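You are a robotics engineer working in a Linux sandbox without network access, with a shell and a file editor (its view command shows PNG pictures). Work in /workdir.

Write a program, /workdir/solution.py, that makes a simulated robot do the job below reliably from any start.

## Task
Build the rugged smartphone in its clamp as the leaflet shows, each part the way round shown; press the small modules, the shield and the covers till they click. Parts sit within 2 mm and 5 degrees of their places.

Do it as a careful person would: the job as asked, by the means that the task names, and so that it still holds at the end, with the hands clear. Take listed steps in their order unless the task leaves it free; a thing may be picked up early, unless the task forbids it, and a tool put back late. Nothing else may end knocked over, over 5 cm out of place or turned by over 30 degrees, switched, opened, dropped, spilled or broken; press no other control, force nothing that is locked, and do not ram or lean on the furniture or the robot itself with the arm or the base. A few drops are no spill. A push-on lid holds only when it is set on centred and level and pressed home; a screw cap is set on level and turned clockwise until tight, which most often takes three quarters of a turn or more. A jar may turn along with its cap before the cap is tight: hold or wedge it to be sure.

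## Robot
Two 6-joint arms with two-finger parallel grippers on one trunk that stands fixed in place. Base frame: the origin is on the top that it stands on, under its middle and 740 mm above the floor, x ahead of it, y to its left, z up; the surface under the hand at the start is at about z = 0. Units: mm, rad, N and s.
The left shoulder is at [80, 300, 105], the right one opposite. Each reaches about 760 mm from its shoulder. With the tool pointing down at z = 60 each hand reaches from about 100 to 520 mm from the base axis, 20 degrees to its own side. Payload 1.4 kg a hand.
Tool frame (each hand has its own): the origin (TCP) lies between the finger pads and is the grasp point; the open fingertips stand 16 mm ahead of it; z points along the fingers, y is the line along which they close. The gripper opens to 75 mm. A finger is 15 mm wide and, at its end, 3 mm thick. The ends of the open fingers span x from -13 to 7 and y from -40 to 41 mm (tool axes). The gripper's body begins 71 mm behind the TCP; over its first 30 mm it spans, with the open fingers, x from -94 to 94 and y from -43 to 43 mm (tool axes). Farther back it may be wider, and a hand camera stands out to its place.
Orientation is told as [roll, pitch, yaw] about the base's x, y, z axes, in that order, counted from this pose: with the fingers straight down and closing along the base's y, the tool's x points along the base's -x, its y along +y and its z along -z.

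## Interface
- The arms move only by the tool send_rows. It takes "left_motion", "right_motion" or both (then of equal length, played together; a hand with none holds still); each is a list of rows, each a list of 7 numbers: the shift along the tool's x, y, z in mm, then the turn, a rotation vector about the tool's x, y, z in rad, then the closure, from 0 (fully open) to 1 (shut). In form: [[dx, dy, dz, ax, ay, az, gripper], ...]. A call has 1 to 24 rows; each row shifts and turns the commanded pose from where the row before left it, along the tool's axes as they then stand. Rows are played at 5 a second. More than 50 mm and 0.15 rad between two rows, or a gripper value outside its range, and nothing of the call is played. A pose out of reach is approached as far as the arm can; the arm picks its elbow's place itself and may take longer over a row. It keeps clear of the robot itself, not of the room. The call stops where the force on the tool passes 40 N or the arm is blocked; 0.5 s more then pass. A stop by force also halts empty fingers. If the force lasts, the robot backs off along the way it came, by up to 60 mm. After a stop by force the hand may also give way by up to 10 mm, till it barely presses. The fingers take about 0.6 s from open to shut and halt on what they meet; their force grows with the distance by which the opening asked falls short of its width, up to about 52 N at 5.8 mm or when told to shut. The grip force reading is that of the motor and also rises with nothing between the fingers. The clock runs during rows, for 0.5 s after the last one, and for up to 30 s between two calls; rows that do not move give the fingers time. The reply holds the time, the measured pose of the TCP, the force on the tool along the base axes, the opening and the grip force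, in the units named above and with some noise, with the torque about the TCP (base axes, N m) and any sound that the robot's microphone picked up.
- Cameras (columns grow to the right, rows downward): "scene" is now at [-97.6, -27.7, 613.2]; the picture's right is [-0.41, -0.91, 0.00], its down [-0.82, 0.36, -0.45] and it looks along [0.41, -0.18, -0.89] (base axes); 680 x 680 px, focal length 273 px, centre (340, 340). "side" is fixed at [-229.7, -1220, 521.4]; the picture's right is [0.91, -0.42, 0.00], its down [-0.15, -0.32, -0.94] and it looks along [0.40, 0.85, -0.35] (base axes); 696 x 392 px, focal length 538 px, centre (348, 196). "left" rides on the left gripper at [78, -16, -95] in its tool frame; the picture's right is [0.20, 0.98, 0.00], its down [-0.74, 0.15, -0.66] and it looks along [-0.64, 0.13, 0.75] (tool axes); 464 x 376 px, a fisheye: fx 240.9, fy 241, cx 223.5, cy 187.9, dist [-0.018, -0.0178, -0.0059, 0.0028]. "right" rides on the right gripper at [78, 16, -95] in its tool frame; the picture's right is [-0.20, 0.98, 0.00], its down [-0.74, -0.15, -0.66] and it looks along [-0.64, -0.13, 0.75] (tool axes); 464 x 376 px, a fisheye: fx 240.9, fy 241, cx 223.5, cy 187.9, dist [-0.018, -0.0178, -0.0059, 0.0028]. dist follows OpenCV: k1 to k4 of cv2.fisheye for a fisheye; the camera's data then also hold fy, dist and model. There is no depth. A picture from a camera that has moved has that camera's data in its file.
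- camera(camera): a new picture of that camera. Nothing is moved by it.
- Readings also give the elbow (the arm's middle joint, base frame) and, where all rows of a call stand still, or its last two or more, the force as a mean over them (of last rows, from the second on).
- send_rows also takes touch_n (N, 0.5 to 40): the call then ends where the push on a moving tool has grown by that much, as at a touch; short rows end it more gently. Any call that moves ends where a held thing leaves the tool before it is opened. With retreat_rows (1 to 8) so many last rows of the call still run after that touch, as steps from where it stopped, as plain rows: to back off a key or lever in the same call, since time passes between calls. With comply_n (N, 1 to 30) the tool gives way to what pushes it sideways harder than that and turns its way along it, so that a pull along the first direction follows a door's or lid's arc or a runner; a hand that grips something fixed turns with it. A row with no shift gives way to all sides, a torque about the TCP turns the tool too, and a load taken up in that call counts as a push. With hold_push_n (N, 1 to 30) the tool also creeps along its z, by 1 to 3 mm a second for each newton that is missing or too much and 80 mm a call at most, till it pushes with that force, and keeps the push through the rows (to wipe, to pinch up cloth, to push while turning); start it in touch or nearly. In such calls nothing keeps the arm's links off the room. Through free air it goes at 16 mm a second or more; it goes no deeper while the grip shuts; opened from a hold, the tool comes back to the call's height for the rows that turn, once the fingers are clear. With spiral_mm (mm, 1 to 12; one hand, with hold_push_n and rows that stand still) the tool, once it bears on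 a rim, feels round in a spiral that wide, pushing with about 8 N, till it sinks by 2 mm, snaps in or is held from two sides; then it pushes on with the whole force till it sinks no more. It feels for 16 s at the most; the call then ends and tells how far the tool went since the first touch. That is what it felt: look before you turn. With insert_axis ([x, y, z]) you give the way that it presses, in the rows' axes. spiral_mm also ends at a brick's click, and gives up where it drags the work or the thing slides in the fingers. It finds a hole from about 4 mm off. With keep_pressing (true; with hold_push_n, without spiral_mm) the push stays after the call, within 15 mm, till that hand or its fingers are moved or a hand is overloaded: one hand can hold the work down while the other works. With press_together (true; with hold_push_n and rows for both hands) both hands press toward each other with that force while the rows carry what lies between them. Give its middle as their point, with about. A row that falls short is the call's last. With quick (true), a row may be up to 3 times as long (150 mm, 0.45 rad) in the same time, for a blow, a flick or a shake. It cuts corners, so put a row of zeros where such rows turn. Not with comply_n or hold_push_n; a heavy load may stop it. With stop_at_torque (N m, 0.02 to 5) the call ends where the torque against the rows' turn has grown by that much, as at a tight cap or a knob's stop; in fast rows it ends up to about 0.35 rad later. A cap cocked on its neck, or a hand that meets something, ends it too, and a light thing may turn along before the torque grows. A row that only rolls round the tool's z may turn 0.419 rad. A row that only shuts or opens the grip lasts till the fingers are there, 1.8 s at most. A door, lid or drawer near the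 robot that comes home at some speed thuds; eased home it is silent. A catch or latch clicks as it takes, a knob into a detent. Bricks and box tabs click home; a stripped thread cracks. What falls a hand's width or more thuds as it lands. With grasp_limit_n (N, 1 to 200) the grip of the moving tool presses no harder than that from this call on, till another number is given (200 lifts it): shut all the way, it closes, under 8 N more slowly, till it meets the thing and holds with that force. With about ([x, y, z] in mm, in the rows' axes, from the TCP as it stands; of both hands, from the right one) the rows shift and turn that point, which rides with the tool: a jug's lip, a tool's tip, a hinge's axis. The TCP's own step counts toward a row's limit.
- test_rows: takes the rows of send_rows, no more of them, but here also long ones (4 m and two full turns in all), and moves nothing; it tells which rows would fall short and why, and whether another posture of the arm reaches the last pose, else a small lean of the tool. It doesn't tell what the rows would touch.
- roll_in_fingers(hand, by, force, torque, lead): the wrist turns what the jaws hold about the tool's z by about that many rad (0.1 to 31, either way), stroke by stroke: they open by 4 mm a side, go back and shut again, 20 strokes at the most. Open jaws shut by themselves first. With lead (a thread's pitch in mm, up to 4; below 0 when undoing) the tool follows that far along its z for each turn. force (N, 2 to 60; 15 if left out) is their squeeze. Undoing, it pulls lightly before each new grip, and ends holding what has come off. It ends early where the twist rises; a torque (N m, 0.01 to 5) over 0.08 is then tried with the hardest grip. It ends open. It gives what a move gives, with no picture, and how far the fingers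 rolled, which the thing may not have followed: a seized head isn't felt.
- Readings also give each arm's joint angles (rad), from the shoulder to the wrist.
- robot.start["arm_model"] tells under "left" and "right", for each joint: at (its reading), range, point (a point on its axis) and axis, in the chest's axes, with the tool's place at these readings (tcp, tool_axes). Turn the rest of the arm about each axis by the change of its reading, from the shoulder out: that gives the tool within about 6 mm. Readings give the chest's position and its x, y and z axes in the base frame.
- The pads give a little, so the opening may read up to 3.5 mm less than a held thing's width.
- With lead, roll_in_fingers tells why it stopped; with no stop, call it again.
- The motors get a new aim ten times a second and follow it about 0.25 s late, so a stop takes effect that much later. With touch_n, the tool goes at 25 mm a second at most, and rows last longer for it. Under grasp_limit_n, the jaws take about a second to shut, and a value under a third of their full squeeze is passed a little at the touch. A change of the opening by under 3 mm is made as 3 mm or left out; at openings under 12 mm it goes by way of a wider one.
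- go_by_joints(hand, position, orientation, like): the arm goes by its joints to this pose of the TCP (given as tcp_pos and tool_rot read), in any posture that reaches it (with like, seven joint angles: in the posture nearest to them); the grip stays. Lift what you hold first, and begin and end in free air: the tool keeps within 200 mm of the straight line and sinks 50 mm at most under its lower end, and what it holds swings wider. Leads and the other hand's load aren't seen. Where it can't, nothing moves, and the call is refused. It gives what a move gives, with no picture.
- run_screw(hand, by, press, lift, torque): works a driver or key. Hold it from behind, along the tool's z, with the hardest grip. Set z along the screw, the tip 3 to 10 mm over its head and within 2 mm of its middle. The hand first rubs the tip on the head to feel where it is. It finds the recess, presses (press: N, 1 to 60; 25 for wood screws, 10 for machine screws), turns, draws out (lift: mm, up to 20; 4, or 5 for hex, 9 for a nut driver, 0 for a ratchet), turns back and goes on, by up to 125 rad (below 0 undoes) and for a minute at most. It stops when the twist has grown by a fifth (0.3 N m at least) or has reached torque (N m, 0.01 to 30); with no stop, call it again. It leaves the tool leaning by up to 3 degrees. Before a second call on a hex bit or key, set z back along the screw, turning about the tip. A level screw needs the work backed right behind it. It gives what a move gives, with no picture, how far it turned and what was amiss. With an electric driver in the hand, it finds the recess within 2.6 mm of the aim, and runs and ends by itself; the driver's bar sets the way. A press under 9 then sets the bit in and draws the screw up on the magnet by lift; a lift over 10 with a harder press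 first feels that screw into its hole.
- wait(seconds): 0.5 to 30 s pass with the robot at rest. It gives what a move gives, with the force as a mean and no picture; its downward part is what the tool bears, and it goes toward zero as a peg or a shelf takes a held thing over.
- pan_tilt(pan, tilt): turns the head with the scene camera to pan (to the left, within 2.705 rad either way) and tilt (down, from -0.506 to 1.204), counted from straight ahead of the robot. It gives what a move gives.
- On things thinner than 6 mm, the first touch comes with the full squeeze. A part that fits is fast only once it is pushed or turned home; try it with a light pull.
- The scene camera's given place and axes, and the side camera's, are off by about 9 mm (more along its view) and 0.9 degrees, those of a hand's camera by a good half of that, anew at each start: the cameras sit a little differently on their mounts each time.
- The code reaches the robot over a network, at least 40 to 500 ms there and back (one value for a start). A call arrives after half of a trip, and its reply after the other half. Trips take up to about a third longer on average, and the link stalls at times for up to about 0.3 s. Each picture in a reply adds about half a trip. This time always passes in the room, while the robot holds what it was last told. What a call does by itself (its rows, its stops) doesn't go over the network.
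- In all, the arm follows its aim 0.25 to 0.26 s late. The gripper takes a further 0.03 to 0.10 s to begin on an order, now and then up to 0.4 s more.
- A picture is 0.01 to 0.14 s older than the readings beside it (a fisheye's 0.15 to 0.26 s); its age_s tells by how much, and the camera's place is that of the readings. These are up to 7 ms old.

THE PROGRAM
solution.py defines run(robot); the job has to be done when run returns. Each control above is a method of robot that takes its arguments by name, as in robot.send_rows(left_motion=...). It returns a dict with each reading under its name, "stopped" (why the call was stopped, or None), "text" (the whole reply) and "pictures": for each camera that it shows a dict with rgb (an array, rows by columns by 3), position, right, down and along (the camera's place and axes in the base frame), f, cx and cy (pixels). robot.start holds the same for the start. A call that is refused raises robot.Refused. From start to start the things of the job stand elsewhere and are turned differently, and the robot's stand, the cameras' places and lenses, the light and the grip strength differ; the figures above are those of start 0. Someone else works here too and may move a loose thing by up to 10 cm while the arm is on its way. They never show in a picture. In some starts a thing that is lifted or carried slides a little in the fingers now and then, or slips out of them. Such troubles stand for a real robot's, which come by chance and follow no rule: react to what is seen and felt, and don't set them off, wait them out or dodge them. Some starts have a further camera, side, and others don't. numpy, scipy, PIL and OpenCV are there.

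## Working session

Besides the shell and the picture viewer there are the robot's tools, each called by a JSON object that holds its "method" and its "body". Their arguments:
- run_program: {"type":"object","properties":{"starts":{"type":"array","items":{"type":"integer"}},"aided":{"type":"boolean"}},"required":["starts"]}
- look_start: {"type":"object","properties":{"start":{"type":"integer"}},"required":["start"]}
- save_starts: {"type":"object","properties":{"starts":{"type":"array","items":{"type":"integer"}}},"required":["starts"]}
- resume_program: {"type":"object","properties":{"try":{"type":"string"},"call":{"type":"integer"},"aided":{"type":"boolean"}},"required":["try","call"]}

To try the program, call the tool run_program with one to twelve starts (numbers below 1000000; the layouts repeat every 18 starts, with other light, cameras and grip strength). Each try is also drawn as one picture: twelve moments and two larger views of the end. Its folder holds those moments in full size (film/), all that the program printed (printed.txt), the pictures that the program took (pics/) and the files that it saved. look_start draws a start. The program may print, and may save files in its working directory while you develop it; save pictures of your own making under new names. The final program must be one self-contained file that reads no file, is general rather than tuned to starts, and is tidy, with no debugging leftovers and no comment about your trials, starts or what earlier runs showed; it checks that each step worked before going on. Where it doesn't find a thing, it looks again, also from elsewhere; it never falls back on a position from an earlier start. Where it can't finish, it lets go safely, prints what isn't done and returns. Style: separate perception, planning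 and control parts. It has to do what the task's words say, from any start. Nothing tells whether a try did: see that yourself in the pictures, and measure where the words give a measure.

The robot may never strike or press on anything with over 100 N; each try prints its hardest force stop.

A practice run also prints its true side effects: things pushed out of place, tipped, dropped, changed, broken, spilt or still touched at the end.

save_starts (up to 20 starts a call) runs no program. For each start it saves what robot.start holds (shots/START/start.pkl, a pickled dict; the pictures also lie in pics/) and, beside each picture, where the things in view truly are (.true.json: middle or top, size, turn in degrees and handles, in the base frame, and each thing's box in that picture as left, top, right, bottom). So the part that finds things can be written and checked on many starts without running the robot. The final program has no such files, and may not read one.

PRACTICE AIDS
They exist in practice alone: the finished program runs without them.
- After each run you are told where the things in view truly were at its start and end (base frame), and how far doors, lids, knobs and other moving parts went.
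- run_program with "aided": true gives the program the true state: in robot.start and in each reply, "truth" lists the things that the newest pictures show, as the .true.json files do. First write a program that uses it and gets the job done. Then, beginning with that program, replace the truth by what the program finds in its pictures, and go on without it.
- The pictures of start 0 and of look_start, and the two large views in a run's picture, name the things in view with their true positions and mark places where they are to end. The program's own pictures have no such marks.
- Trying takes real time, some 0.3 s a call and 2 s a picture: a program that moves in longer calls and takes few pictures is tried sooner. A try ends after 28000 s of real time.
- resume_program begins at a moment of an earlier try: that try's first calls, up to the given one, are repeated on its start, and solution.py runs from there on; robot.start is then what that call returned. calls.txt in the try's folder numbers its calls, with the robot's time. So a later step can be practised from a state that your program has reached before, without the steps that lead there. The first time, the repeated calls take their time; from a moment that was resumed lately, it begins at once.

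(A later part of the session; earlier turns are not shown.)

```bash
cd /workdir && cat src/d_world.py src/e_sight.py
```

```text
# ======================================================================================
# Perception: where the hands and the things truly are
# ======================================================================================

HANDS = ("left", "right")
JOINTS = [0, 1, 3, 4, 5, 6]
LINK_WEIGHTS = np.array([13.7, 10.8, 7.8, 7.8])


def read_pose(reply, hand):
    roll, pitch, yaw = reply[hand + "_tool_rot"]
    axes = rotation((0, 0, yaw)) @ rotation((0, pitch, 0)) @ rotation((roll, 0, 0)) @ DOWN
    return pose(reply[hand + "_tcp_pos"], axes)


class Chain:
    """The six joints of an arm: a swivel, three joints in one plane, a wrist that swings sideways, and a roll."""

    def __init__(self, start, hand):
        model = start["arm_model"][hand]
        chest = pose(start["chest position"], orthonormal(np.array(start["chest axes"]).T))
        self.rest, self.limits = np.array(model["at"])[JOINTS], np.array(model["range"])[JOINTS]
        self.points = moved(chest, np.array(model["point"])[JOINTS])
        self.axes = unit(np.array(model["axis"])[JOINTS]) @ chest[:3, :3].T
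        self.tool = chest @ pose(model["tcp"], orthonormal(np.array(model["tool_axes"]).T))
        wrist = self.points[5] + self.axes[5] * (self.axes[5] @ (self.points[4] - self.points[5]))
        self.wrist_in_tool = moved(inverse(self.tool), wrist)
        self.heading = np.arctan2(*(wrist - self.points[0])[1::-1])
        self.plane = np.cross(self.axes[1], UP) + 1j * UP
        self.links = np.diff(np.vstack([self.points[1:4], wrist]), axis=0) @ self.plane
        self.across = np.cross(self.axes[4], self.axes[5])

    def forward(self, angles):
        """The tool's pose, and a point on each joint's axis and its direction."""
        motion, points, axes = np.eye(4), [], []
        for axis, point, angle in zip(self.axes, self.points, angles - self.rest):
            points.append(moved(motion, point))
            axes.append(motion[:3, :3] @ axis)
            motion = motion @ screw(axis, point, angle)
        return motion @ self.tool, np.array(points), np.array(axes)

    def solve(self, tool):
        """Joint angles for a pose of the tool, whatever their limits; None if the arm is too short."""
        heading = np.arctan2(*(moved(tool, self.wrist_in_tool) - self.points[0])[1::-1])
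        swivel = wrapped(heading - self.heading) * np.sign(self.axes[0, 2])
        tool = screw(self.axes[0], self.points[0], -swivel) @ tool
        turn = tool[:3, :3] @ self.tool[:3, :3].T
        pointing, normal = turn @ self.axes[5], self.axes[1]
        swing = (np.arcsin(np.clip(normal @ pointing, -1, 1)) - np.arcsin(normal @ self.axes[5])) * np.sign(normal @ self.across)
        swung = rotation(self.axes[4] * swing)
        pitch = -np.angle((pointing @ self.plane) / (swung @ self.axes[5] @ self.plane))
        rolled = (rotation(normal * pitch) @ swung).T @ turn @ self.axes[4]
        roll = np.arctan2(-rolled @ self.across, rolled @ self.axes[4])
        upper, fore, hand = self.links
        span = (moved(tool, self.wrist_in_tool) - self.points[1]) @ self.plane - hand * np.exp(-1j * pitch)
        bend = (abs(span) ** 2 - abs(upper) ** 2 - abs(fore) ** 2) / (2 * abs(upper * fore))
        if abs(bend) > 1:
            return None
        elbow = np.arccos(bend) + np.angle(fore / upper)
        shoulder = -np.angle(span / (upper + fore * np.exp(-1j * elbow)))
        return self.rest + (swivel, shoulder, elbow, pitch - shoulder - elbow, swing, roll)

    def margin(self, angles):
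        """How far the joints are from the nearest limit."""
        return -1.0 if angles is None else min((angles - self.limits[:, 0]).min(), (self.limits[:, 1] - angles).min())


class Posture:
    """An arm as its motors read it. direction tells for each joint which way it moved last."""

    def __init__(self, chain, angles, direction):
        self.angles, self.direction = angles, direction
        self.tool, self.points, self.axes = chain.forward(angles)
        centres = np.vstack([(self.points[1:4] + self.points[2:5]) / 2, 0.7 * self.points[5] + 0.3 * self.tool[:3, 3]])
        carried = np.arange(4) >= np.array([0, 0, 1, 2, 3, 3])[:, None]
        levers = np.einsum("jlc,jc->jl", centres - self.points[:, None], np.cross(-UP, self.axes))
        load = (levers * carried) @ LINK_WEIGHTS / 1000
        self.causes = np.stack([np.ones(6), load, direction, np.ones(6)])


# What a joint's true angle has beyond its reading: an offset, a sag for each N m of load, a slack against
# the way it last moved, and a drift that changes from posture to posture. Expected values and their spreads:
JOINT_ERRORS = DEG * np.array([[0, 0, 0, 0, 0, 0], [0, 0.04, 0.1, 0.45, 0.85, 0.4],
                               [-0.1, -0.045, 0, 0, -0.04, -0.05], [0, 0, 0, 0, 0, 0]])
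JOINT_SPREADS = DEG * np.array([[1.5, 1.2, 1.2, 2, 2, 2.5], [0, 0.03, 0.08, 0.3, 0.4, 0.3],
                                [0.03, 0.02, 0.02, 0.02, 0.02, 0.03], [0.07, 0.07, 0.05, 0.1, 0.18, 0.12]])
DRIFT_RANGE = 0.6
SLACK = np.maximum(np.abs(JOINT_ERRORS[2]), 0.04 * DEG)


class World:
    """A Kalman filter over the arms' errors, the cameras' mounts and the poses of all things.

    A frame is a pose in the base frame together with its twist's derivatives by the filter's states."""

    def __init__(self, start):
        self.values, self.slots, self.holder, self.covariance = {}, {}, {}, np.zeros((0, 0))
        self.chains = {hand: Chain(start, hand) for hand in HANDS}
        self.postures, self.gaps = {}, {}
        for hand in HANDS:
            self.read(hand, start)
            mount = inverse(read_pose(start, hand)) @ Picture(start["pictures"][hand]).pose
            self.set((hand, "joints"), JOINT_ERRORS.copy(), JOINT_SPREADS.ravel())
            self.set((hand, "stand"), np.eye(4), [0.7, 0.7, 0.7, 0.001, 0.001, 0.001])
            self.set((hand, "mount"), mount, [4, 4, 4, 0.01, 0.01, 0.01])
        self.set(("scene", "mount"), np.eye(4), [7, 7, 12, 0.015, 0.015, 0.015])

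    def set(self, key, value, spread):
        """Give a state a new value, and forget what was known of it."""
        if key not in self.slots:
            self.slots[key] = slice(len(self.covariance), len(self.covariance) + len(spread))
            self.covariance = np.pad(self.covariance, (0, len(spread)))
        self.values[key], self.holder[key] = value, None
        self.covariance[self.slots[key]] = self.covariance[:, self.slots[key]] = 0
        self.loosen(key, spread)

    def loosen(self, key, spread):
        self.covariance[self.slots[key], self.slots[key]] += np.diag(np.square(spread))

    def read(self, hand, reply):
        """Take in an arm's newest readings."""
        chain, before = self.chains[hand], self.postures.get(hand)
        angles, direction = chain.solve(read_pose(reply, hand)), np.zeros(6)
        self.gaps[hand] = reply[hand + "_finger_gap"]
        if angles is None:
            angles = np.array(reply[hand + "_joint angles"])[JOINTS]
        if before:
            step = angles - before.angles
            direction = np.clip(before.direction + step / SLACK, -1, 1)
            kept = np.ones(24)
            kept[18:] = np.exp(-(np.abs(step) + 0.3 * np.abs(step).max()) / DRIFT_RANGE)
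            slot = self.slots[hand, "joints"]
            self.values[hand, "joints"] *= kept.reshape(4, 6)
            self.covariance[slot] *= kept[:, None]
            self.covariance[:, slot] *= kept
            self.loosen((hand, "joints"), JOINT_SPREADS.ravel() * np.sqrt(1 - kept ** 2))
        self.postures[hand] = Posture(chain, angles, direction)

    def _fixed(self, matrix):
        return matrix, np.zeros((6, len(self.covariance)))

    def _extended(self, frame, key):
        result, derivatives = frame[0] @ self.values[key], frame[1].copy()
        derivatives[:, self.slots[key]] += adjoint(result)
        return result, derivatives

    def tool(self, hand):
        posture = self.postures[hand]
        motion, derivatives = self._extended(self._fixed(np.eye(4)), (hand, "stand"))
        errors, twists = (self.values[hand, "joints"] * posture.causes).sum(0), []
        for axis, point, error in zip(posture.axes, posture.points, errors):
            direction = motion[:3, :3] @ axis
            twists.append(np.r_[np.cross(moved(motion, point), direction), direction])
            motion = motion @ screw(axis, point, error)
        derivatives[:, self.slots[hand, "joints"]] = np.tile(np.transpose(twists), 4) * posture.causes.ravel()
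        return motion @ posture.tool, derivatives

    def camera(self, picture):
        carrier = self.tool(picture.camera) if picture.camera in HANDS else self._fixed(picture.pose)
        return self._extended(carrier, (picture.camera, "mount"))

    def thing(self, name):
        if name in HANDS:
            return self.tool(name)
        return self._extended(self.tool(self.holder[name]) if self.holder[name] else self._fixed(np.eye(4)), name)

    def things(self):
        return [key for key in self.values if isinstance(key, str)]

    def where(self, name):
        return self.thing(name)[0]

    def seen_from(self, frame, name):
        """A thing's pose in a frame, and the derivatives of its own twist."""
        place, derivatives = self.thing(name)
        return inverse(frame[0]) @ place, adjoint(inverse(place)) @ (derivatives - frame[1])

    def expect(self, picture, name):
        """A thing's pose in a picture's camera frame, and its covariance."""
        placement, derivatives = self.seen_from(self.camera(picture), name)
        return placement, derivatives @ self.covariance @ derivatives.T

    def hand_over(self, name, holder):
        """From now on the thing moves with this hand, or with none."""
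        frame = self.tool(holder) if holder else self._fixed(np.eye(4))
        self.values[name], derivatives = self.seen_from(frame, name)
        change = np.eye(len(self.covariance))
        change[self.slots[name]] = derivatives
        self.covariance, self.holder[name] = change @ self.covariance @ change.T, holder

    def update(self, frame_of, name, found, information, pull, noise):
        """Take in the normal equations for a thing's twist from the pose found in a frame.

        noise is the covariance of the errors that those equations leave out."""
        damping = np.linalg.inv(np.eye(6) + information @ noise)
        information, pull, taken = damping @ information, damping @ pull, np.zeros(len(self.covariance))
        for _ in range(2):
            placement, derivatives = self.seen_from(frame_of(), name)
            shared = self.covariance @ derivatives.T
            gain = shared @ np.linalg.inv(np.eye(6) + information @ derivatives @ shared)
            step = gain @ (pull - information @ (to_twist(inverse(found) @ placement) - derivatives @ taken)) - taken
            for key, slot in self.slots.items():
                if key[1] == "joints":
                    self.values[key] = self.values[key] + step[slot].reshape(4, 6)
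                else:
                    self.values[key] = self.values[key] @ from_twist(step[slot])
            taken += step
        self.covariance -= gain @ information @ shared.T
        self.covariance = (self.covariance + self.covariance.T) / 2

    def errors(self, hand, angles):
        """What the joints would truly have beyond their readings at these angles."""
        posture = Posture(self.chains[hand], angles, np.zeros(6))
        return (self.values[hand, "joints"] * posture.causes)[:2].sum(0)

    def angles_for(self, hand, target):
        """The angles that the motors would read with the tool truly at the target; None if it is too far."""
        angles = self.chains[hand].solve(inverse(self.values[hand, "stand"]) @ target)
        return None if angles is None else angles - self.errors(hand, angles)
# ======================================================================================
# Perception: taking pictures, and measuring the things in them
# ======================================================================================

SHAPES = {name: Shape(solids) for name, solids in {**SOLIDS, "phone": phone_solids()}.items()}


def on_table(shift, turn):
    """The spread of a thing that lies flat on the table."""
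    return np.array([shift, shift, 0.05, 1e-4, 1e-4, turn])


class Sight:
    """Takes pictures and tells the world what they show."""

    def __init__(self, robot, world):
        self.robot, self.world, self.finger_shapes = robot, world, {}

    def take(self, camera):
        return Picture(self.robot.camera(camera=camera)["pictures"][camera], camera)

    def shape(self, name):
        if name not in HANDS:
            return SHAPES[name]
        gap = round(self.world.gaps[name], 1)
        if gap not in self.finger_shapes:
            self.finger_shapes[gap] = Shape(finger_solids(gap), outline_only=True)
        return self.finger_shapes[gap]

    def in_front(self, picture, name, placement=None, slack=0.0):
        """The other things, in the camera's frame, that may show beside or before this one."""
        camera = inverse(self.world.camera(picture)[0])
        placement = camera @ self.world.where(name) if placement is None else placement
        radius = np.linalg.norm(self.shape(name).corners, axis=1).max() + slack
        bodies = []
        for other in self.world.things() + [picture.camera] * (picture.camera in HANDS):
            place = camera @ self.world.where(other)
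            reach = radius / np.linalg.norm(placement[:3, 3]) + (
                np.linalg.norm(self.shape(other).corners, axis=1).max() / np.linalg.norm(place[:3, 3]))
            if other != name and np.linalg.norm(unit(place[:3, 3]) - unit(placement[:3, 3])) < reach:
                bodies.append((self.shape(other), place))
        return bodies

    def _noise(self, picture, name, placement):
        """The errors that remain in a fit because a shape is not quite like the real thing."""
        eye = inverse(placement)[:3, 3]
        distance, size = np.linalg.norm(eye), np.ptp(self.shape(name).corners[:, :2], axis=0).mean()
        blur = 0.12 * distance / picture.focal[0]
        noise = np.diag([blur ** 2] * 3 + [(2 * blur / size) ** 2] * 3)
        noise[:3, :3] += np.outer(eye, eye) * (2.5 * blur / size) ** 2
        return noise

    def fit(self, picture, name, radius=0.0, turn=0.0):
        """The best fit of a thing near where it is expected, or within a radius and a turn of there."""
        guess, spread = self.world.expect(picture, name)
        shape, distance = self.shape(name), np.linalg.norm(guess[:3, 3])
        pixel, size = distance / picture.focal[0], np.ptp(shape.corners, axis=0)
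        radius = max(radius, 3 * np.sqrt(spread[0, 0] + spread[1, 1] + spread[2, 2]))
        turn = max(turn, 3 * np.sqrt(spread[5, 5]))
        others = self.in_front(picture, name, guess, radius)
        if name not in HANDS and max(radius, turn * size.max() / 2) > 5 * pixel:
            cell = max(1.2 * pixel, size.max() / 90)
            step = min(2.5 * cell / size.max(), 0.2)
            turns = np.arange(-(turn // step), turn // step + 1) * step
            height = FLOOR if name == "phone" else size[2] - 1
            guess = search(picture, shape, guess, radius + 2 * cell, turns, cell, height, others)[0][1]
            spread = spread + np.diag(np.square([cell, cell, 0, 0, 0, step]))
        spread = spread + np.diag(np.square([0.3, 0.3, 0.3, 0.003, 0.003, 0.003]))
        fit = Fit(picture, shape, guess, 2 * spread, others, (4, 2, 1.5), 900 if name == "phone" else 500)
        fit.noise = self._noise(picture, name, fit.pose)
        expected, spread = self.world.expect(picture, name)
        error, covariance = to_twist(inverse(fit.pose) @ expected), spread + fit.noise
        weight = np.linalg.solve(np.eye(6) + fit.information @ covariance, fit.information)
        error -= np.linalg.solve(fit.information + np.linalg.inv(covariance), fit.pull)
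        fit.surprise = float(error @ weight @ error)
        return fit

    def accept(self, picture, name, fit):
        self.world.update(lambda: self.world.camera(picture), name, fit.pose, fit.information, fit.pull, fit.noise)

    def measure(self, picture, name, support=0.5, surprise=40):
        """Take in a thing's pose from a picture, if it is found where it is expected."""
        fit = self.fit(picture, name)
        good = fit.support >= support and fit.surprise <= surprise and fit.count >= 30
        TRACE(name, fit, good)
        if good:
            self.accept(picture, name, fit)
        return good

    def shows(self, picture, name, within):
        place = self.world.expect(picture, name)[0][:3, 3]
        return np.linalg.norm(place) < within and place[2] > 0 and picture.inside(picture.project(place), 12)
```

```bash
cd /workdir && cat src/f_plan.py src/g_hand.py dev/hooks.py dev/e6.py
```

```text
# ======================================================================================
# Planning: what is in the way, how to take a part, and how to get there
# ======================================================================================

TIP = np.array([1.5, 0.0, 13.0])
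TIP_HALF_WIDTH = 5.0
TRAVEL_HEIGHT = 62.0
TILTS = (0.0, -0.12, -0.24, -0.36, -0.48, 0.15, 0.3, 0.45)
LEAFLET_LEAN = 36 * DEG
FINGER_POINTS = np.array([section[corner] + across * (section[corner + 1] - section[corner])
                          for section in [FINGER[i] + share * (FINGER[i + 1] - FINGER[i])
                                          for i, shares in ((0, (0, 0.2, 0.45, 0.7)), (1, (0, 0.3, 0.6, 1))) for share in shares]
                          for corner in (0, 2) for across in (0, 0.5, 1)])
BODY_POINTS = np.array([(-52, 0, -108), (0, 0, -108), (58, 0, -105), (-44, 0, -145)])


def tip_of(tool):
    return moved(tool, TIP)


def tool_at(tip, yaw, tilt=0.0):
    """The tool with its fingertips at a point; a tilt below zero lowers the camera's side."""
    return pose(tip, rotation((0, 0, yaw)) @ rotation((0, tilt, 0)) @ DOWN) @ pose(-TIP)


class Hold:
    """One way of holding a part: tool is the tool's pose in the part's frame."""

    def __init__(self, hand, grip, quarter, tilt):
        self.hand, self.grip, self.quarter, self.tilt = hand, grip, quarter, tilt
        _, x, y, self.width, height = grip
        self.tool = tool_at((x, y, height + TIP_HALF_WIDTH * abs(np.sin(tilt))), quarter * np.pi / 2, tilt)

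    def kind(self, part):
        """Holds of the same kind are the same but for turns that don't show on the part."""
        return self.hand, self.grip[1:], self.quarter % (4 // part.turns), self.tilt


def holds_of(part):
    return [Hold(hand, grip, quarter, tilt) for hand in HANDS for grip in part.grips
            for quarter in ((1, 3) if grip[0] == "x" else (0, 2)) for tilt in TILTS]


class Room:
    """Everything that a hand has to keep clear of, as boxes, at one moment."""

    def __init__(self, world, leaflet, seated, hand, without=()):
        self.world, self.hand, self.chain = world, hand, world.chains[hand]
        phone = world.where("phone")
        boxes = [(leaflet @ pose((0, 0, 0), rotation((0, LEAFLET_LEAN, 0))) @ pose((100, 0, 160)), (100, 210, 170), 14),
                 (pose((0, 0, 400)), (22, 22, 400), 10), (pose(), (45, 45, 25), 4),
                 (phone, (123, 43.5, 7), 1.5), (phone @ pose((114, 0, 0)), (10, 9, 23), 3)]
        boxes += [(phone @ pose((side * 89, 0, 0)), (7, 27, 18), 0.5) for side in (1, -1)]
        boxes += [(phone @ pose((side * 80.75, 0, 0)), (1.5, 39, 22), 0) for side in (1, -1)]
        boxes += [(phone @ pose((0, side * 37.55, 0)), (82, 1.5, 22), 0) for side in (1, -1)]
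        for name in world.things():
            if name in PARTS and name not in without and not world.holder[name]:
                for points, _, _ in SOLIDS[name]:
                    if np.ptp(points[:, 2]) > 0.5:
                        centre = world.where(name) @ pose((points.min(0) + points.max(0)) / 2)
                        boxes.append((centre, np.ptp(points, axis=0) / 2, 0 if name in seated else 3))
        for arm, chain in world.chains.items():
            foot = pose(chain.points[0] * (1, 1, 0))
            boxes += [(foot, (38, 100, 20), 3)] + [(foot, (36, 36, 145), 3)]
            if arm != hand:
                posture = world.postures[arm]
                for centre in np.vstack([self._arm_points(posture.points, 1), moved(posture.tool, BODY_POINTS), posture.tool[:3, 3]]):
                    boxes.append((pose(centre), (42, 42, 42), 15))
        self.frames = np.array([inverse(box[0])[:3] for box in boxes])
        self.halves, self.margins = np.array([box[1] for box in boxes]), np.array([box[2] for box in boxes])

    @staticmethod
    def _arm_points(joints, first):
        return np.array([joints[i] + share * (joints[i + 1] - joints[i]) for i in range(first, 3) for share in (0.33, 0.67, 1)]
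                        + [joints[4]])

    def distance(self, points, radii=0.0):
        """How far balls are from the nearest box, beyond its margin."""
        outside = np.abs(self.frames[:, :, :3] @ points.T + self.frames[:, :, 3:]) - self.halves[:, :, None]
        distance = np.linalg.norm(np.maximum(outside, 0), axis=1) + np.minimum(outside.max(1), 0)
        return (distance - self.margins[:, None] - radii).min(0)

    def clearance(self, tool, gap, margin=0.04):
        """The room around the fingers and around the rest of the arm at a pose; None if it is out of reach."""
        angles = self.world.angles_for(self.hand, tool)
        if self.chain.margin(angles) < margin:
            return None
        joints = self.chain.forward(angles)[1]
        finger = FINGER_POINTS + (0, gap / 2, 0)
        balls = np.vstack([moved(tool, BODY_POINTS), self._arm_points(joints, 2)[1:]])
        upper_arm = joints[1] + np.linspace(0, 0.6, 4)[:, None] * (joints[2] - joints[1])
        own = np.linalg.norm(balls[:4, None] - upper_arm, axis=2).min() - 80
        return (self.distance(moved(tool, np.vstack([finger, finger * (1, -1, 1)]))).min(),
                min(self.distance(balls, 42).min(), own))

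    def eased(self, tool, margin=0.06):
        """The pose, leaning about the fingertips as far as the wrist needs."""
        for _ in range(8):
            angles = self.world.angles_for(self.hand, tool)
            excess = 0.15 if angles is None else angles[3] - self.chain.limits[3, 1] + margin
            if excess <= 0:
                break
            tip = tip_of(tool)
            tool = screw(unit(np.cross(tip - self.chain.points[0], UP)), tip, min(excess + 0.005, 0.3)) @ tool
        return tool

    def _leg(self, start, end):
        """Poses along a straight line between two poses, kept off the arm's own foot."""
        foot = self.chain.points[0] * (1, 1, 0)
        tips, facing = [tip_of(start) - foot, tip_of(end) - foot], []
        for tip, tool in zip(tips, (start, end)):
            local = rotation((0, 0, -np.arctan2(tip[1], tip[0]))) @ tool[:3, :3] @ DOWN
            yaw = np.arctan2(local[1, 0] - local[0, 1], local[0, 0] + local[1, 1])
            facing.append(np.r_[yaw, rotation_vector(local @ rotation((0, 0, -yaw)))])
        radii = [np.hypot(*tip[:2]) for tip in tips]
        count = int(max(np.linalg.norm(tips[1] - tips[0]) / 35, np.abs(facing[1] - facing[0]).max() / 0.14)) + 1
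        poses = []
        for share in np.arange(1, count + 1) / count:
            tip, turn = tips[0] + share * (tips[1] - tips[0]), facing[0] + share * (facing[1] - facing[0])
            least = min(radii[0] + 900 * share, radii[1] + 900 * (1 - share), 240, max(radii))
            tip[:2] *= max(1, least / np.hypot(*tip[:2]))
            axes = rotation((0, 0, np.arctan2(tip[1], tip[0]))) @ rotation(turn[1:]) @ rotation((0, 0, turn[0])) @ DOWN
            poses.append(self.eased(pose(tip + foot, axes) @ pose(-TIP), 0.06 if share < 1 else 0.02))
        return poses

    def route(self, start, end, gap):
        """Poses from one pose to another: up, across by the way with the most room, and down."""
        high = [self.eased(shifted(tool, UP * max(TRAVEL_HEIGHT - tip_of(tool)[2], 0))) for tool in (start, end)]
        foot, best = self.chain.points[0] * (1, 1, 0), None
        stops = [None] + [tool_at(foot + (radius * np.cos(heading), radius * np.sin(heading), TRAVEL_HEIGHT + 15), heading)
                          for radius in (270, 210, 330) for heading in (0, -0.5, 0.5, -0.9, 0.9)]
        for stop in stops:
            poses = self._leg(*high) if stop is None else self._leg(high[0], stop) + self._leg(stop, high[1])
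            room = min(min(self.clearance(tool, gap, 0.0) or (-50,)) for tool in poses)
            if best is None or room > best[0] + 1:
                best = room, poses
            if room > 0:
                break
        rise = [self.eased(shifted(start, UP * lift), 0.02) for lift in (12, 25) if lift < tip_of(high[0])[2] - tip_of(start)[2]]
        return rise + high[:1] + best[1] + [end]

    def cost(self, hold, place, gap):
        """How awkward it is to hold a part that stands at a place; None if it can't be done."""
        tool = place @ hold.tool
        low = self.clearance(tool, gap, 0.07)
        if low is None or min(low) < 0:
            return None
        high = self.clearance(self.eased(shifted(tool, UP * (TRAVEL_HEIGHT - tip_of(tool)[2]))), gap)
        if high is None or min(high) < 0:
            return None
        margin = self.chain.margin(self.world.angles_for(self.hand, tool))
        return 4 * hold.tilt ** 2 + 0.3 * abs(hold.tilt) + 2 * max(0.15 - margin, 0) + 0.3 * max(2 - low[0], 0) + 0.02 * max(10 - low[1], 0)
# ======================================================================================
# Control: one hand
# ======================================================================================

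FULL_GAP = 75.0


class Hand:
    """Moves a hand to true poses. command is the pose that the motors were last told."""

    def __init__(self, robot, world, name):
        self.robot, self.world, self.name = robot, world, name
        self.command, self.closure, self.reply = world.postures[name].tool, 0.0, robot.start

    def tool(self):
        return self.world.where(self.name)

    def gap(self):
        return self.world.gaps[self.name]

    def send(self, rows, **options):
        """Play twists from the commanded pose on; tells whether all of them were played."""
        for first in range(0, len(rows), 24):
            part = rows[first:first + 24]
            self.reply = self.robot.send_rows(
                **{self.name + "_motion": [[*map(float, row), self.closure] for row in part]}, **options)
            self.world.read(self.name, self.reply)
            CALL(self, part, options)
            if self.reply["stopped"] or "out of reach" in self.reply["text"]:
                self.command = self.world.postures[self.name].tool
                return False
            for row in part:
                self.command = self.command @ from_twist(row)
        return True

    def play(self, commands, step=45.0, **options):
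        rows, before = [], self.command
        for command in commands:
            twist = to_twist(inverse(before) @ command)
            count = int(max(np.linalg.norm(twist[:3]) / step, np.linalg.norm(twist[3:]) / 0.145)) + 1
            between = [before @ from_twist(twist * i / count) for i in range(count + 1)]
            rows += [to_twist(inverse(a) @ b) for a, b in zip(between, between[1:])]
            before = command
        return self.send(rows, **options)

    def follow(self, poses, **options):
        """Go through true poses, as far as the model of the arm's errors tells."""
        chain = self.world.chains[self.name]
        angles = [self.world.angles_for(self.name, tool) for tool in poses]
        return self.play([chain.forward(each)[0] for each in angles if each is not None], **options)

    def nudge(self, target, gain=1.0, **options):
        """Move the command by what the tool lacks of a true pose."""
        return self.play([self.command @ from_twist(gain * to_twist(inverse(self.tool()) @ target))], **options)

    def miss(self, target):
        """How far the fingertips are from a pose: sideways, upward and in angle."""
        error = tip_of(self.tool()) - tip_of(target)
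        return np.hypot(*error[:2]), error[2], np.linalg.norm(to_twist(inverse(target) @ self.tool())[3:])

    def settle(self, target, sideways=0.5, upward=0.7, tries=12):
        """Nudge the hand, whose joints stick and jump, till it is near enough to a true pose."""
        for _ in range(tries):
            aside, above, turn = self.miss(target)
            if aside <= sideways and abs(above) <= upward and turn < 0.012:
                return True
            if not self.nudge(target, 0.9):
                break
        return False

    def set_gap(self, gap, **options):
        self.closure = float(np.clip(1 - gap / FULL_GAP, 0, 1))
        return self.send([np.zeros(6)], **options)
import pickle, time
np.set_printoptions(precision=2,suppress=True,linewidth=200)
LOGF=open('log.txt','w'); REC=[]
def LOG(*a): print(*a,file=LOGF,flush=True)
def TRACE(name,fit,good): LOG('    fit %-20s sup %.2f n %d sur %.1f %s'%(name,fit.support,fit.count,fit.surprise,'' if good else 'REJECTED'))
def CALL(hand,rows,options):
    r=hand.reply; h=hand.name; extra=[l for l in r['text'].split('\n') if not re.match(r'(t:|left|right|chest|head)',l)]
    LOG('  %s t%.1f n%d'%(h[0],r['t'],len(rows)),np.sum(rows,0)[:3],options or '','tip',tip_of(hand.tool()),'F',r[h+'_contact_force'],'gap',r[h+'_finger_gap'],r[h+'_grip_force'],r['stopped'] or '',extra or '')
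class Rec:
    Refused=None
    def __init__(s,robot): s.r=robot; s.start=robot.start; s.Refused=robot.Refused; s.truth={}; s.note(robot.start); REC.append(('start',{},robot.start))
    def note(s,r):
        for t in r.get('truth') or []: s.truth[t['name']]=t
    def __getattr__(s,n):
        def f(**k):
            r=getattr(s.r,n)(**k); s.note(r); REC.append((n,k,r)); return r
        return f
def dump(extra=None): pickle.dump((REC,extra),open('rec.pkl','wb'))
def truth_pose(t): return flat_pose(*t['centre'][:2],t['yaw']*DEG)
def find_phone(pic):
    g=grid(250,450,2.5,17)+(350,0,0); px=pic.project(moved(inverse(pic.pose),g)); im=pic.sample(px); best=(-1,)
    rays=unit(grid(67.5,130,2.5,-3000))
    for yaw in np.arange(-102,-77,4)*DEG:
        lab,col=cast([(SHAPES['phone'],flat_pose(0,0,yaw,-3017))],rays); t=cv2.GaussianBlur(pic.paint(col)[lab],(0,0),0.8)
        r=cv2.matchTemplate(im,t,cv2.TM_CCOEFF_NORMED); v,u=np.unravel_index(r.argmax(),r.shape)
        if r.max()>best[0]: best=(r.max(),flat_pose(*g[v+52,u+27,:2],yaw))
    return best[1]
class Exp:
    def __init__(s,robot):
        s.robot=robot=Rec(robot); s.w=w=World(robot.start); s.sight=Sight(robot,w); s.hands={h:Hand(robot,w,h) for h in HANDS}; s.seated=set(); s.views=[]
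        L=robot.truth['leaflet']; s.leaflet=flat_pose(*L['centre'][:2],(L['yaw']+90)*DEG)@pose((-96,0,0))
        w.set('phone',find_phone(Picture(robot.start['pictures']['scene'])),on_table(12,0.04))
        for h in HANDS: s.sight.measure(Picture(robot.start['pictures'][h],h),h,0.3)
        for h in HANDS: s.park(h)
        for h in HANDS:
            c=w.where('phone')[:3,3]; foot=w.chains[h].points[0]; az=np.arctan2(*(c-foot)[1::-1])
            for dy,back,z,tilt in ((0,70,100,0),(0.9,20,70,0),(-0.9,20,70,0),(0,0,55,-0.3)):
                yaw=az+dy; tip=c-back*np.array([np.cos(yaw),np.sin(yaw),0])*-0.3; tip[2]=z; v=(tip-foot)*(1,1,0); tip-=unit(v)*max(np.linalg.norm(v)-480,0)
                s.go(h,tool_at(tip,yaw,tilt)); s.look(h)
            s.park(h)
        s.sync()
        LOG('phone',w.where('phone')[:3,3],yaw_of(w.where('phone'))/DEG)
    def sync(s):
        for n,t in s.robot.truth.items():
            if n in PARTS and n not in s.w.values: s.w.set(n,truth_pose(t),on_table(4,0.04))
    def room(s,h,without=()): return Room(s.w,s.leaflet,s.seated,h,without)
    def go(s,h,T):
        H=s.hands[h]; room=s.room(h); return H.follow(room.route(H.tool(),room.eased(T),H.gap()))
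    def park(s,h):
        sg=1 if h=='left' else -1; s.go(h,tool_at((290,sg*380,120),sg*0.3))
    def look(s,h,first=(),tag=''):
        p=s.sight.take(h); LOG('look',h,tag)
        if s.sight.shows(p,'phone',330): s.sight.measure(p,'phone',0.45)
        s.sight.measure(p,h,0.4)
        for n in list(first)+[n for n in s.w.things() if n in PARTS and n not in first]:
            if n in first or s.sight.shows(p,n,260): s.sight.measure(p,n)
        s.views.append((len(REC)-1,h,tag,dict(s.w.gaps),{n:s.w.expect(p,n) for n in s.w.things()+[h]}))
        return p
    def pick_only(s,name):
        part=PARTS[name]; R={h:s.room(h,[name]) for h in HANDS}; O=s.w.where(name)
        c=[(R[k.hand].cost(k,O,k.width+10),i,k) for i,k in enumerate(holds_of(part))]; return [x[2] for x in sorted(x for x in c if x[0] is not None)]
def run(robot):
  try:
    e=Exp(robot); w=e.w; todo=[]
    for name in PARTS:
        if name not in w.values: continue
        ks=e.pick_only(name); LOG(name,len(ks))
        if not ks: continue
        h=ks[0].hand; seen={}
        for k in ks:
            if k.hand==h: seen.setdefault(k.quarter,k)
        todo.append((h,name,list(seen.values())))
    for hand in HANDS:
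      H=e.hands[hand]
      for h,name,ks in todo:
        if h!=hand: continue
        for i,k in enumerate(ks[:3]):
            e.go(h,shifted(w.where(name)@k.tool,UP*(35 if i==0 else 12))); e.look(h,[name],name); e.sync()
            if i==0: H.follow([shifted(w.where(name)@k.tool,UP*10)]); e.look(h,[name],name)
        t=e.robot.truth[name]; O=w.where(name); LOG('EST',name,O[:2,3]-t['centre'][:2],wrapped(yaw_of(O)-t['yaw']*DEG)/DEG)
      if hand=='left' or True:
        room=e.room(hand); sg=1 if hand=='left' else -1
        for x,y in [(x,sg*y) for x in (300,260,340,220) for y in (250,300,200,350,150)]:
            T=tool_at((x,y,8),0); c=room.clearance(T,20)
            if c and min(c)>8: break
        H.set_gap(20); e.go(hand,shifted(T,UP*5)); e.look(hand); H.settle(T); LOG('TOUCH')
        for i in range(16): H.play([shifted(H.command,-UP*1.0)])
        e.look(hand,tag='touch'); H.follow([shifted(T,UP*30)]); H.set_gap(75)
      e.park(hand)
  finally: dump(e.views)
```

```bash
cd /workdir && cat dev/lib.py dev/sfit.py dev/fake.py; ls runs runs/010_start1; cat shots/0/pics/000_scene.true.json | head -60
```

```text
import pickle,sys,os,time,glob
for f in sorted(glob.glob('/workdir/src/[a-y]_*.py')): exec(compile(open(f).read(),f,'exec'))
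np.set_printoptions(precision=2,suppress=True,linewidth=200)
def render(pic,bodies,box,S=3,colours=None):
    x0,y0,x1,y1=box
    u,v=np.meshgrid(x0-0.5+(np.arange((x1-x0)*S)+0.5)/S,y0-0.5+(np.arange((y1-y0)*S)+0.5)/S)
    px=np.stack([u,v],-1); lab,col=cast(bodies,pic.rays(px))
    return lab,(pic.paint(col) if colours is None else colours),pic.sample(px)
def bbox(pic,shape,T,m=6):
    uv=pic.project(moved(T,shape.corners)); a=np.maximum(uv.min(0)-m,0).astype(int); b=np.minimum(uv.max(0)+m,pic.size).astype(int); return (*a,*b)
def overlay(pic,bodies,box,S=3,gain=1.3,flip=True):
    lab,col,real=render(pic,bodies,box,S)
    e=(lab!=np.roll(lab,1,0))|(lab!=np.roll(lab,1,1)); o=np.clip(real*gain,0,255); o2=o.copy(); o2[e]=0.5*o2[e]+0.5*np.array([255,255,0])
    f=(lambda a:a[::-1,::-1,::-1].astype('u1')) if flip else (lambda a:a[...,::-1].astype('u1'))
    return f(o),f(o2),f(np.clip(col[lab]*gain,0,255))
def tile(ims,n,size=None):
    if size: ims=[cv2.resize(a,None,fx=min(size[0]/a.shape[1],size[1]/a.shape[0]),fy=min(size[0]/a.shape[1],size[1]/a.shape[0]),interpolation=cv2.INTER_AREA) for a in ims]
    H=max(a.shape[0] for a in ims);W=max(a.shape[1] for a in ims); r=(len(ims)+n-1)//n; o=np.zeros((r*H,n*W,3),'u1')
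    for i,a in enumerate(ims): o[i//n*H:i//n*H+a.shape[0],i%n*W:i%n*W+a.shape[1]]=a
    return o
def save(im,n='z0'): cv2.imwrite(f'/workdir/dev/v/{n}.png',im)
DBG=[]
def targets(ed,reach,width):
    shifts,score,contrast=ed.match(reach+1)
    strength=ed.trust*contrast**2/(contrast**2+12.**2)
    l,m,r=score[:,:-2],score[:,1:-1],score[:,2:]; pk=(m>=l)&(m>r)&(m>0.3)
    pl=shifts[1:-1]+STEP*np.where(pk,0.5*(l-r)/np.minimum(l+r-2*m,-1e-6),0)
    sh=np.where(pk,m**4,0)*np.exp(-0.5*(pl/width)**2); tot=sh.sum(1)
    return (sh*pl).sum(1)/(tot+1e-9),strength*tot/(tot+0.15)*min(ed.spacing,4)/1.44
def shape_fit(build,P,free,views,poses,spread,widths,limit=600,psig=3.0,P0=None,verbose=True):
    """views: (pic,group,arg,others); poses: {group:T_cam_obj}"""
    P=dict(P); P0=dict(P0 or P); G=list(poses); T0=dict(poses); poses=dict(poses); n=len(free)
    for width in widths:
        H=np.zeros((n+6*len(G),)*2); g=np.zeros(len(H)); cache={}; rs=[]
        for pic,grp,arg,others in views:
            if arg not in cache:
                sh=Shape(build(P,arg)); D=[]
                for k in free:
                    q=dict(P); q[k]+=0.01; D.append((np.concatenate([s[0] for s in build(q,arg)])-sh.corners)/0.01)
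                ix=np.linalg.norm(sh.edges[:,:,None]-sh.corners[None,None],axis=3).argmin(2)
                cache[arg]=(sh,np.array(D).reshape(n,len(sh.corners),3),ix)
            sh,D,ix=cache[arg]; T=poses[grp]
            ed=Edges(pic,sh,T,others,limit)
            if len(ed.points)<12: continue
            if width<=1.5: ed.adapt_colours()
            t,w=targets(ed,max(1.5,2*width),width); J=ed.jacobian(T)
            a=sh.edges[:,0]; d=sh.edges[:,1]-a; v=ed.points[:,None]-a; al=np.clip((v*d).sum(2)/(d*d).sum(1),0,1)
            e=np.linalg.norm(v-al[...,None]*d,axis=2).argmin(1); al=al[np.arange(len(e)),e][None,:,None]
            Jp=np.einsum('pnc,nc->np',D[:,ix[e,0]]*(1-al)+D[:,ix[e,1]]*al,J[:,:3])
            idx=np.r_[np.arange(n),n+6*G.index(grp)+np.arange(6)]; A=np.c_[Jp,J]
            H[np.ix_(idx,idx)]+=A.T@(A*w[:,None]); g[idx]+=A.T@(w*t); DBG.append((width,ed.points,t,w,J,e)); rs.append((np.sqrt((w*t*t).sum()/w.sum()),w.sum()))
        H[range(n),range(n)]+=1/psig**2; g[:n]-=np.array([P[k]-P0[k] for k in free])/psig**2
        for i,grp in enumerate(G):
            s=slice(n+6*i,n+6*i+6); S=spread[grp] if isinstance(spread,dict) else spread
            W=np.linalg.inv(np.diag(np.square(S)) if np.ndim(S)==1 else S); H[s,s]+=W; g[s]-=W@to_twist(inverse(T0[grp])@poses[grp])
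        x=np.linalg.solve(H,g)
        for i,k in enumerate(free): P[k]+=x[i]
        for i,grp in enumerate(G): poses[grp]=poses[grp]@from_twist(x[n+6*i:n+6*i+6])
    sd=np.sqrt(np.diag(np.linalg.inv(H)))
    if verbose: print('rms %.3f'%np.mean(rs,0)[0],' '.join(f'{k}={P[k]:.2f}({sd[i]:.2f})' for i,k in enumerate(free)))
    return P,poses
def tool_pose(last,h): 
    r=last[h+'_tool_rot']; return pose(last[h+'_tcp_pos'],rotation([0,0,r[2]])@rotation([0,r[1],0])@rotation([r[0],0,0])@DOWN)
def table_colour(pic):
    a=pic.rgb[::4,::4].reshape(-1,3); r=(a+1)/(a[:,1:2]+1); m=(r[:,0]<0.92)&(r[:,0]>0.6)&(r[:,2]>1.04)&(r[:,2]<1.45)&(a[:,1]>60)
    return np.median(a[m],0) if m.sum()>50 else TABLE.copy()
def mkpic(d):
    p=Picture(d); p.table_colour=table_colour(p); return p
# kinematic stand-in: checks that the code runs
import sys,os; os.makedirs('/tmp/fk',exist_ok=True); os.chdir('/tmp/fk'); exec(open('/workdir/solution.py').read())
import json
class Fake:
    class Refused(Exception): pass
    def __init__(s,n):
        s.start=pickle.load(open(f'/workdir/shots/{n}/start.pkl','rb')); s.start['truth']=json.load(open(f'/workdir/shots/{n}/pics/000_scene.true.json'))['things']; s.T={h:read_pose(s.start,h) for h in HANDS}; s.l=dict(s.start); s.ch={h:Chain(s.start,h) for h in HANDS}
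    def send_rows(s,**k):
        from scipy.spatial.transform import Rotation as R
        s.l=dict(s.l,stopped=None,text='')
        for h in HANDS:
            for r in k.get(h+'_motion',[]):
                assert np.linalg.norm(r[:3])<=50 and np.linalg.norm(r[3:6])<=.15; s.T[h]=s.T[h]@from_twist(np.array(r[:6])); s.l[h+'_finger_gap']=75*(1-r[6])
                if s.ch[h].margin(s.ch[h].solve(s.T[h]))<0: print('LIMIT',h,s.ch[h].solve(s.T[h]))
            s.l[h+'_tcp_pos']=s.T[h][:3,3]; s.l[h+'_tool_rot']=R.from_matrix(s.T[h][:3,:3]@DOWN).as_euler('xyz')
        return s.l
    def camera(s,camera): d=dict(s.start['pictures'][camera]); d['rgb']=d['rgb']*0+np.uint8(TABLE); return dict(pictures={camera:d})
t=time.time(); run(Fake(int(sys.argv[1]))); print(time.time()-t,len(REC))
runs:
002_start4
003_start4
004_start1
005_start1
005_start8
006_start1
006_start13
006_start17
006_start6
007_start1
007_start19
008_start1
009_start1
010_start1
010_start2
010_start5
010_start9

runs/010_start1:
calls.txt
film
film.png
log.txt
pics
printed.txt
rec.pkl
solution.py
{"time_s": 0.0, "things": [{"name": "green main board", "centre": [193.0, 18.0, 4.0], "size": [24.0, 62.0, 7.0], "yaw": 5.0, "tilt": 0, "foot_top_z": [0.0, 7.0], "box": [257, 360, 283, 380]}, {"name": "silver battery", "centre": [109.0, 69.0, 5.0], "size": [54.0, 64.0, 9.0], "yaw": 41.0, "tilt": 0, "foot_top_z": [0.0, 9.0], "box": [242, 393, 277, 429]}, {"name": "large black camera", "centre": [351.0, -106.0, 4.0], "size": [16.0, 16.0, 9.0], "yaw": -136.0, "tilt": 0, "foot_top_z": [0.0, 9.0], "box": [289, 299, 297, 307]}, {"name": "gold camera", "centre": [322.0, 42.0, 4.0], "size": [13.0, 13.0, 9.0], "yaw": 40.0, "tilt": 0, "foot_top_z": [0.0, 9.0], "box": [240, 328, 248, 335]}, {"name": "white earpiece", "centre": [374.0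, -7.0, 4.0], "size": [12.0, 9.0, 7.0], "yaw": -77.0, "tilt": 0, "foot_top_z": [0.0, 7.0]}, {"name": "loudspeaker", "centre": [355.0, -204.0, 4.0], "size": [36.0, 24.0, 8.0], "yaw": -64.0, "tilt": 0, "foot_top_z": [0.0, 8.0], "box": [318, 283, 332, 296]}, {"name": "blue charging module", "centre": [355.0, -276.0, 4.0], "size": [13.0, 22.0, 7.0], "yaw": -103.0, "tilt": 0, "foot_top_z": [0.0, 7.0], "box": [344, 278, 350, 285]}, {"name": "yellow card reader", "centre": [244.0, -436.0, 3.0], "size": [16.0, 16.0, 7.0], "yaw": -24.0, "tilt": 0, "foot_top_z": [0.0, 7.0]}, {"name": "silver buzzer", "centre": [186.0, -473.0, 3.0], "size": [20.0, 10.0, 7.0], "yaw": 51.0, "tilt": 0, "foot_top_z": [0.0, 7.0], "box": [434, 298, 442, 303]}, {"name": "black camera cover", "centre": [378.0, -391.0, 7.0], "size": [56.0, 78.0, 14.0], "yaw": 180.0, "tilt": 0, "foot_top_z": [0.0, 14.0], "box": [363, 251, 394, 274]}, {"name": "grey speaker cover", "centre": [278.0, -334.0, 7.0], "size": [50.0, 78.0, 14.0], "yaw": -164.0, "tilt": 0, "foot_top_z": [0.0, 14.0], "box": [362, 280, 393, 306]}, {"name": "orange battery door", "centre": [174.0, -348.0, 7.0], "size": [58.0, 78.0, 14.0], "yaw": 157.0, "tilt": 0, "foot_top_z": [0.0, 14.0], "box": [386, 310, 398, 330]}, {"name": "copper shield", "centre": [172.0, 164.0, 3.0], "size": [21.0, 35.0, 6.0], "yaw": 75.0, "tilt": 0, "foot_top_z": [0.0, 6.0], "box": [206, 396, 217, 413]}, {"name": "leaflet", "centre": [511.0, -123.0, 133.0], "size": [420.0, 193.0, 265.0], "yaw": -91.0, "tilt": 0, "foot_top_z": [0.0, 265.0], "box": [151, 145, 356, 310]}]}
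```

View /workdir/start0/pics/000_scene.png

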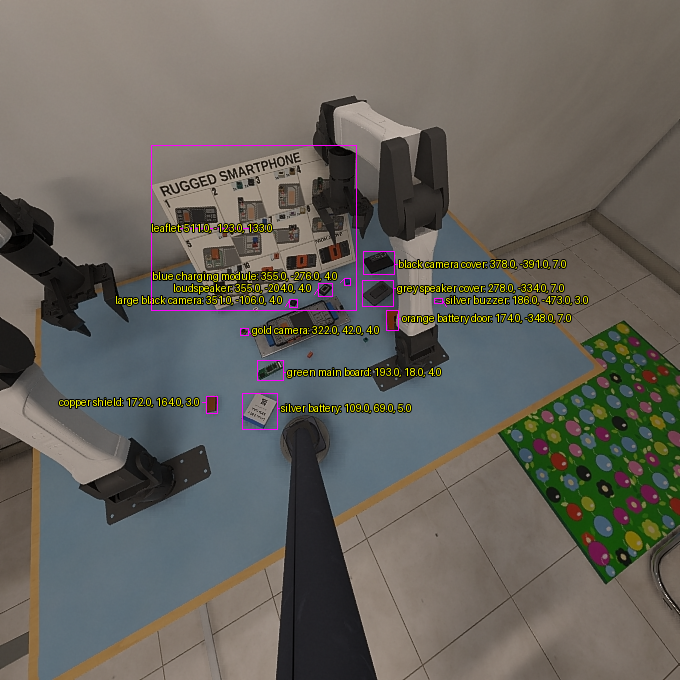

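```bash
cd /workdir && for s in 2 5 9; do echo == $s; grep -A17 '^TOUCH' runs/010_start$s/log.txt | grep -v '^--' | awk '{$1=$1};1' | sed -E 's/.*tip (\[[^]]*\]) F (\[[^]]*\]).*/\1 \2/' | sed -E 's/\[ ?[-0-9.]+ +[-0-9.]+ +([-0-9.]+) *\] \[[^,]*, [^,]*, ([^]]*)\]/\1:\2/' | tr '\n' ' '; echo; done; cat runs/010_start1/printed.txt | head -40
```

```text
== 2
TOUCH 6.45:1.4 5.44:1.1 4.65:0.7 4.14:2.1 4.17:2.5 3.93:4.1 3.83:4.4 3.96:4.6 3.73:7.6 3.86:5.2 3.75:8.4 3.74:7.2 3.75:8.3 3.64:9.7 3.67:11.9 3.75:11.0 look left touch TOUCH 8.24:2.0 7.4:0.1 6.84:0.9 6.47:0.5 4.58:0.2 3.92:0.7 3.32:0.6 2.03:1.3 1.93:1.3 1.93:2.3 1.83:3.2 1.72:4.3 1.72:4.6 1.63:5.7 1.53:7.1 1.38:8.2 look right touch 
== 5
TOUCH 7.75:0.1 7.02:-0.3 6.88:0.6 6.36:1.1 5.08:0.1 3.88:2.2 3.4:0.6 2.66:2.3 2.56:2.2 2.66:2.1 2.37:3.6 2.39:5.6 2.28:5.8 2.28:5.6 2.2:7.7 2.16:7.8 look left touch TOUCH 7.64:0.4 7.16:0.6 5.57:-0.1 5.25:0.3 4.64:-1.0 3.71:-0.3 3.:0.4 1.87:-0.1 1.66:2.4 1.8:3.6 1.8:3.1 1.69:5.3 1.69:5.5 1.58:6.9 1.55:6.9 1.47:8.7 look right touch 
== 9
TOUCH 7.4:0.7 6.6:0.5 6.75:-0.3 5.03:0.4 4.54:0.6 3.74:1.5 2.34:1.3 2.45:2.1 2.35:2.0 2.26:3.7 2.25:4.7 2.27:5.7 2.16:6.0 2.16:7.2 2.05:7.4 2.03:8.5 look left touch TOUCH 7.09:-0.1 5.64:0.0 4.95:1.8 3.46:-0.5 2.86:1.0 1.36:1.4 1.26:1.9 1.17:1.1 1.07:4.1 0.97:5.2 1.09:3.8 1.09:5.1 0.97:5.0 0.87:6.3 0.87:7.1 0.77:8.2 look right touch 
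```

```bash
cd /workdir && grep -n -B12 -A12 'force' runs/010_start2/log.txt | cut -c1-230 | head -60; grep -c REJ runs/010_start*/log.txt; grep REJ runs/010_start2/log.txt | awk '{print $2,$3}' | sort | uniq -c
```

```text
137-    fit yellow card reader   sup 0.79 n 184 sur 1.2 
138-EST gold camera [ 1.66 -1.08] -0.43031734211580985
139-  l t117.6 n12 [121.58  48.58 -29.36]  tip [305.97  21.97  38.67] F [-0.3, 0.4, 1.1] gap 74.9 0.0  
140-look left green main board
141-    fit phone                sup 0.54 n 1079 sur 14.3 
142-    fit left                 sup 0.50 n 296 sur 108.0 REJECTED
143-    fit green main board     sup 0.73 n 660 sur 3.4 
144-    fit gold camera          sup 0.00 n 0 sur 0.0 REJECTED
145-    fit small teal camera    sup 0.75 n 127 sur 0.8 
146-    fit blue charging module sup 0.73 n 155 sur 0.7 
147-    fit yellow card reader   sup 0.76 n 124 sur 0.6 
148-    fit silver buzzer        sup 0.64 n 108 sur 5.3 
149:  l t119.7 n1 [ 0.32  0.05 25.05]  tip [305.59  20.21  26.85] F [0.3, 0.5, -1.3] gap 74.9 0.1 stopped in row 1 (left hand): the force on the tool passed its limit at 40 N (the readings are from after the stop); the commanded p
150-look left green main board
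151-    fit phone                sup 0.50 n 1071 sur 4.8 
152-    fit left                 sup 0.48 n 296 sur 108.0 REJECTED
153-    fit green main board     sup 0.71 n 682 sur 7.7 
154-    fit gold camera          sup 0.00 n 0 sur 0.0 REJECTED
155-    fit small teal camera    sup 0.76 n 134 sur 2.9 
156-    fit blue charging module sup 0.72 n 123 sur 1.6 
157-    fit yellow card reader   sup 0.74 n 132 sur 1.1 
158-    fit silver buzzer        sup 0.64 n 109 sur 1.1 
159-  l t126.4 n24 [  8.68  -2.69 -38.16]  tip [305.8   20.84  59.35] F [0.2, 0.9, -1.5] gap 74.9 0.1  ['stops so far: 1, the hardest at 40 N']
160-  l t128.1 n4 [-0.45  0.03 47.33]  tip [306.51  21.34  25.89] F [0.7, -3.3, 6.9] gap 74.9 0.0  ['stops so far: 1, the hardest at 40 N']
161-look left green main board
runs/010_start1/log.txt:27
runs/010_start2/log.txt:72
runs/010_start5/log.txt:19
runs/010_start9/log.txt:32
      2 copper shield
      4 gold camera
     44 left sup
      2 loudspeaker sup
     10 phone sup
      1 red headphone
      2 right sup
      3 silver buzzer
      3 small teal
      1 yellow card
```

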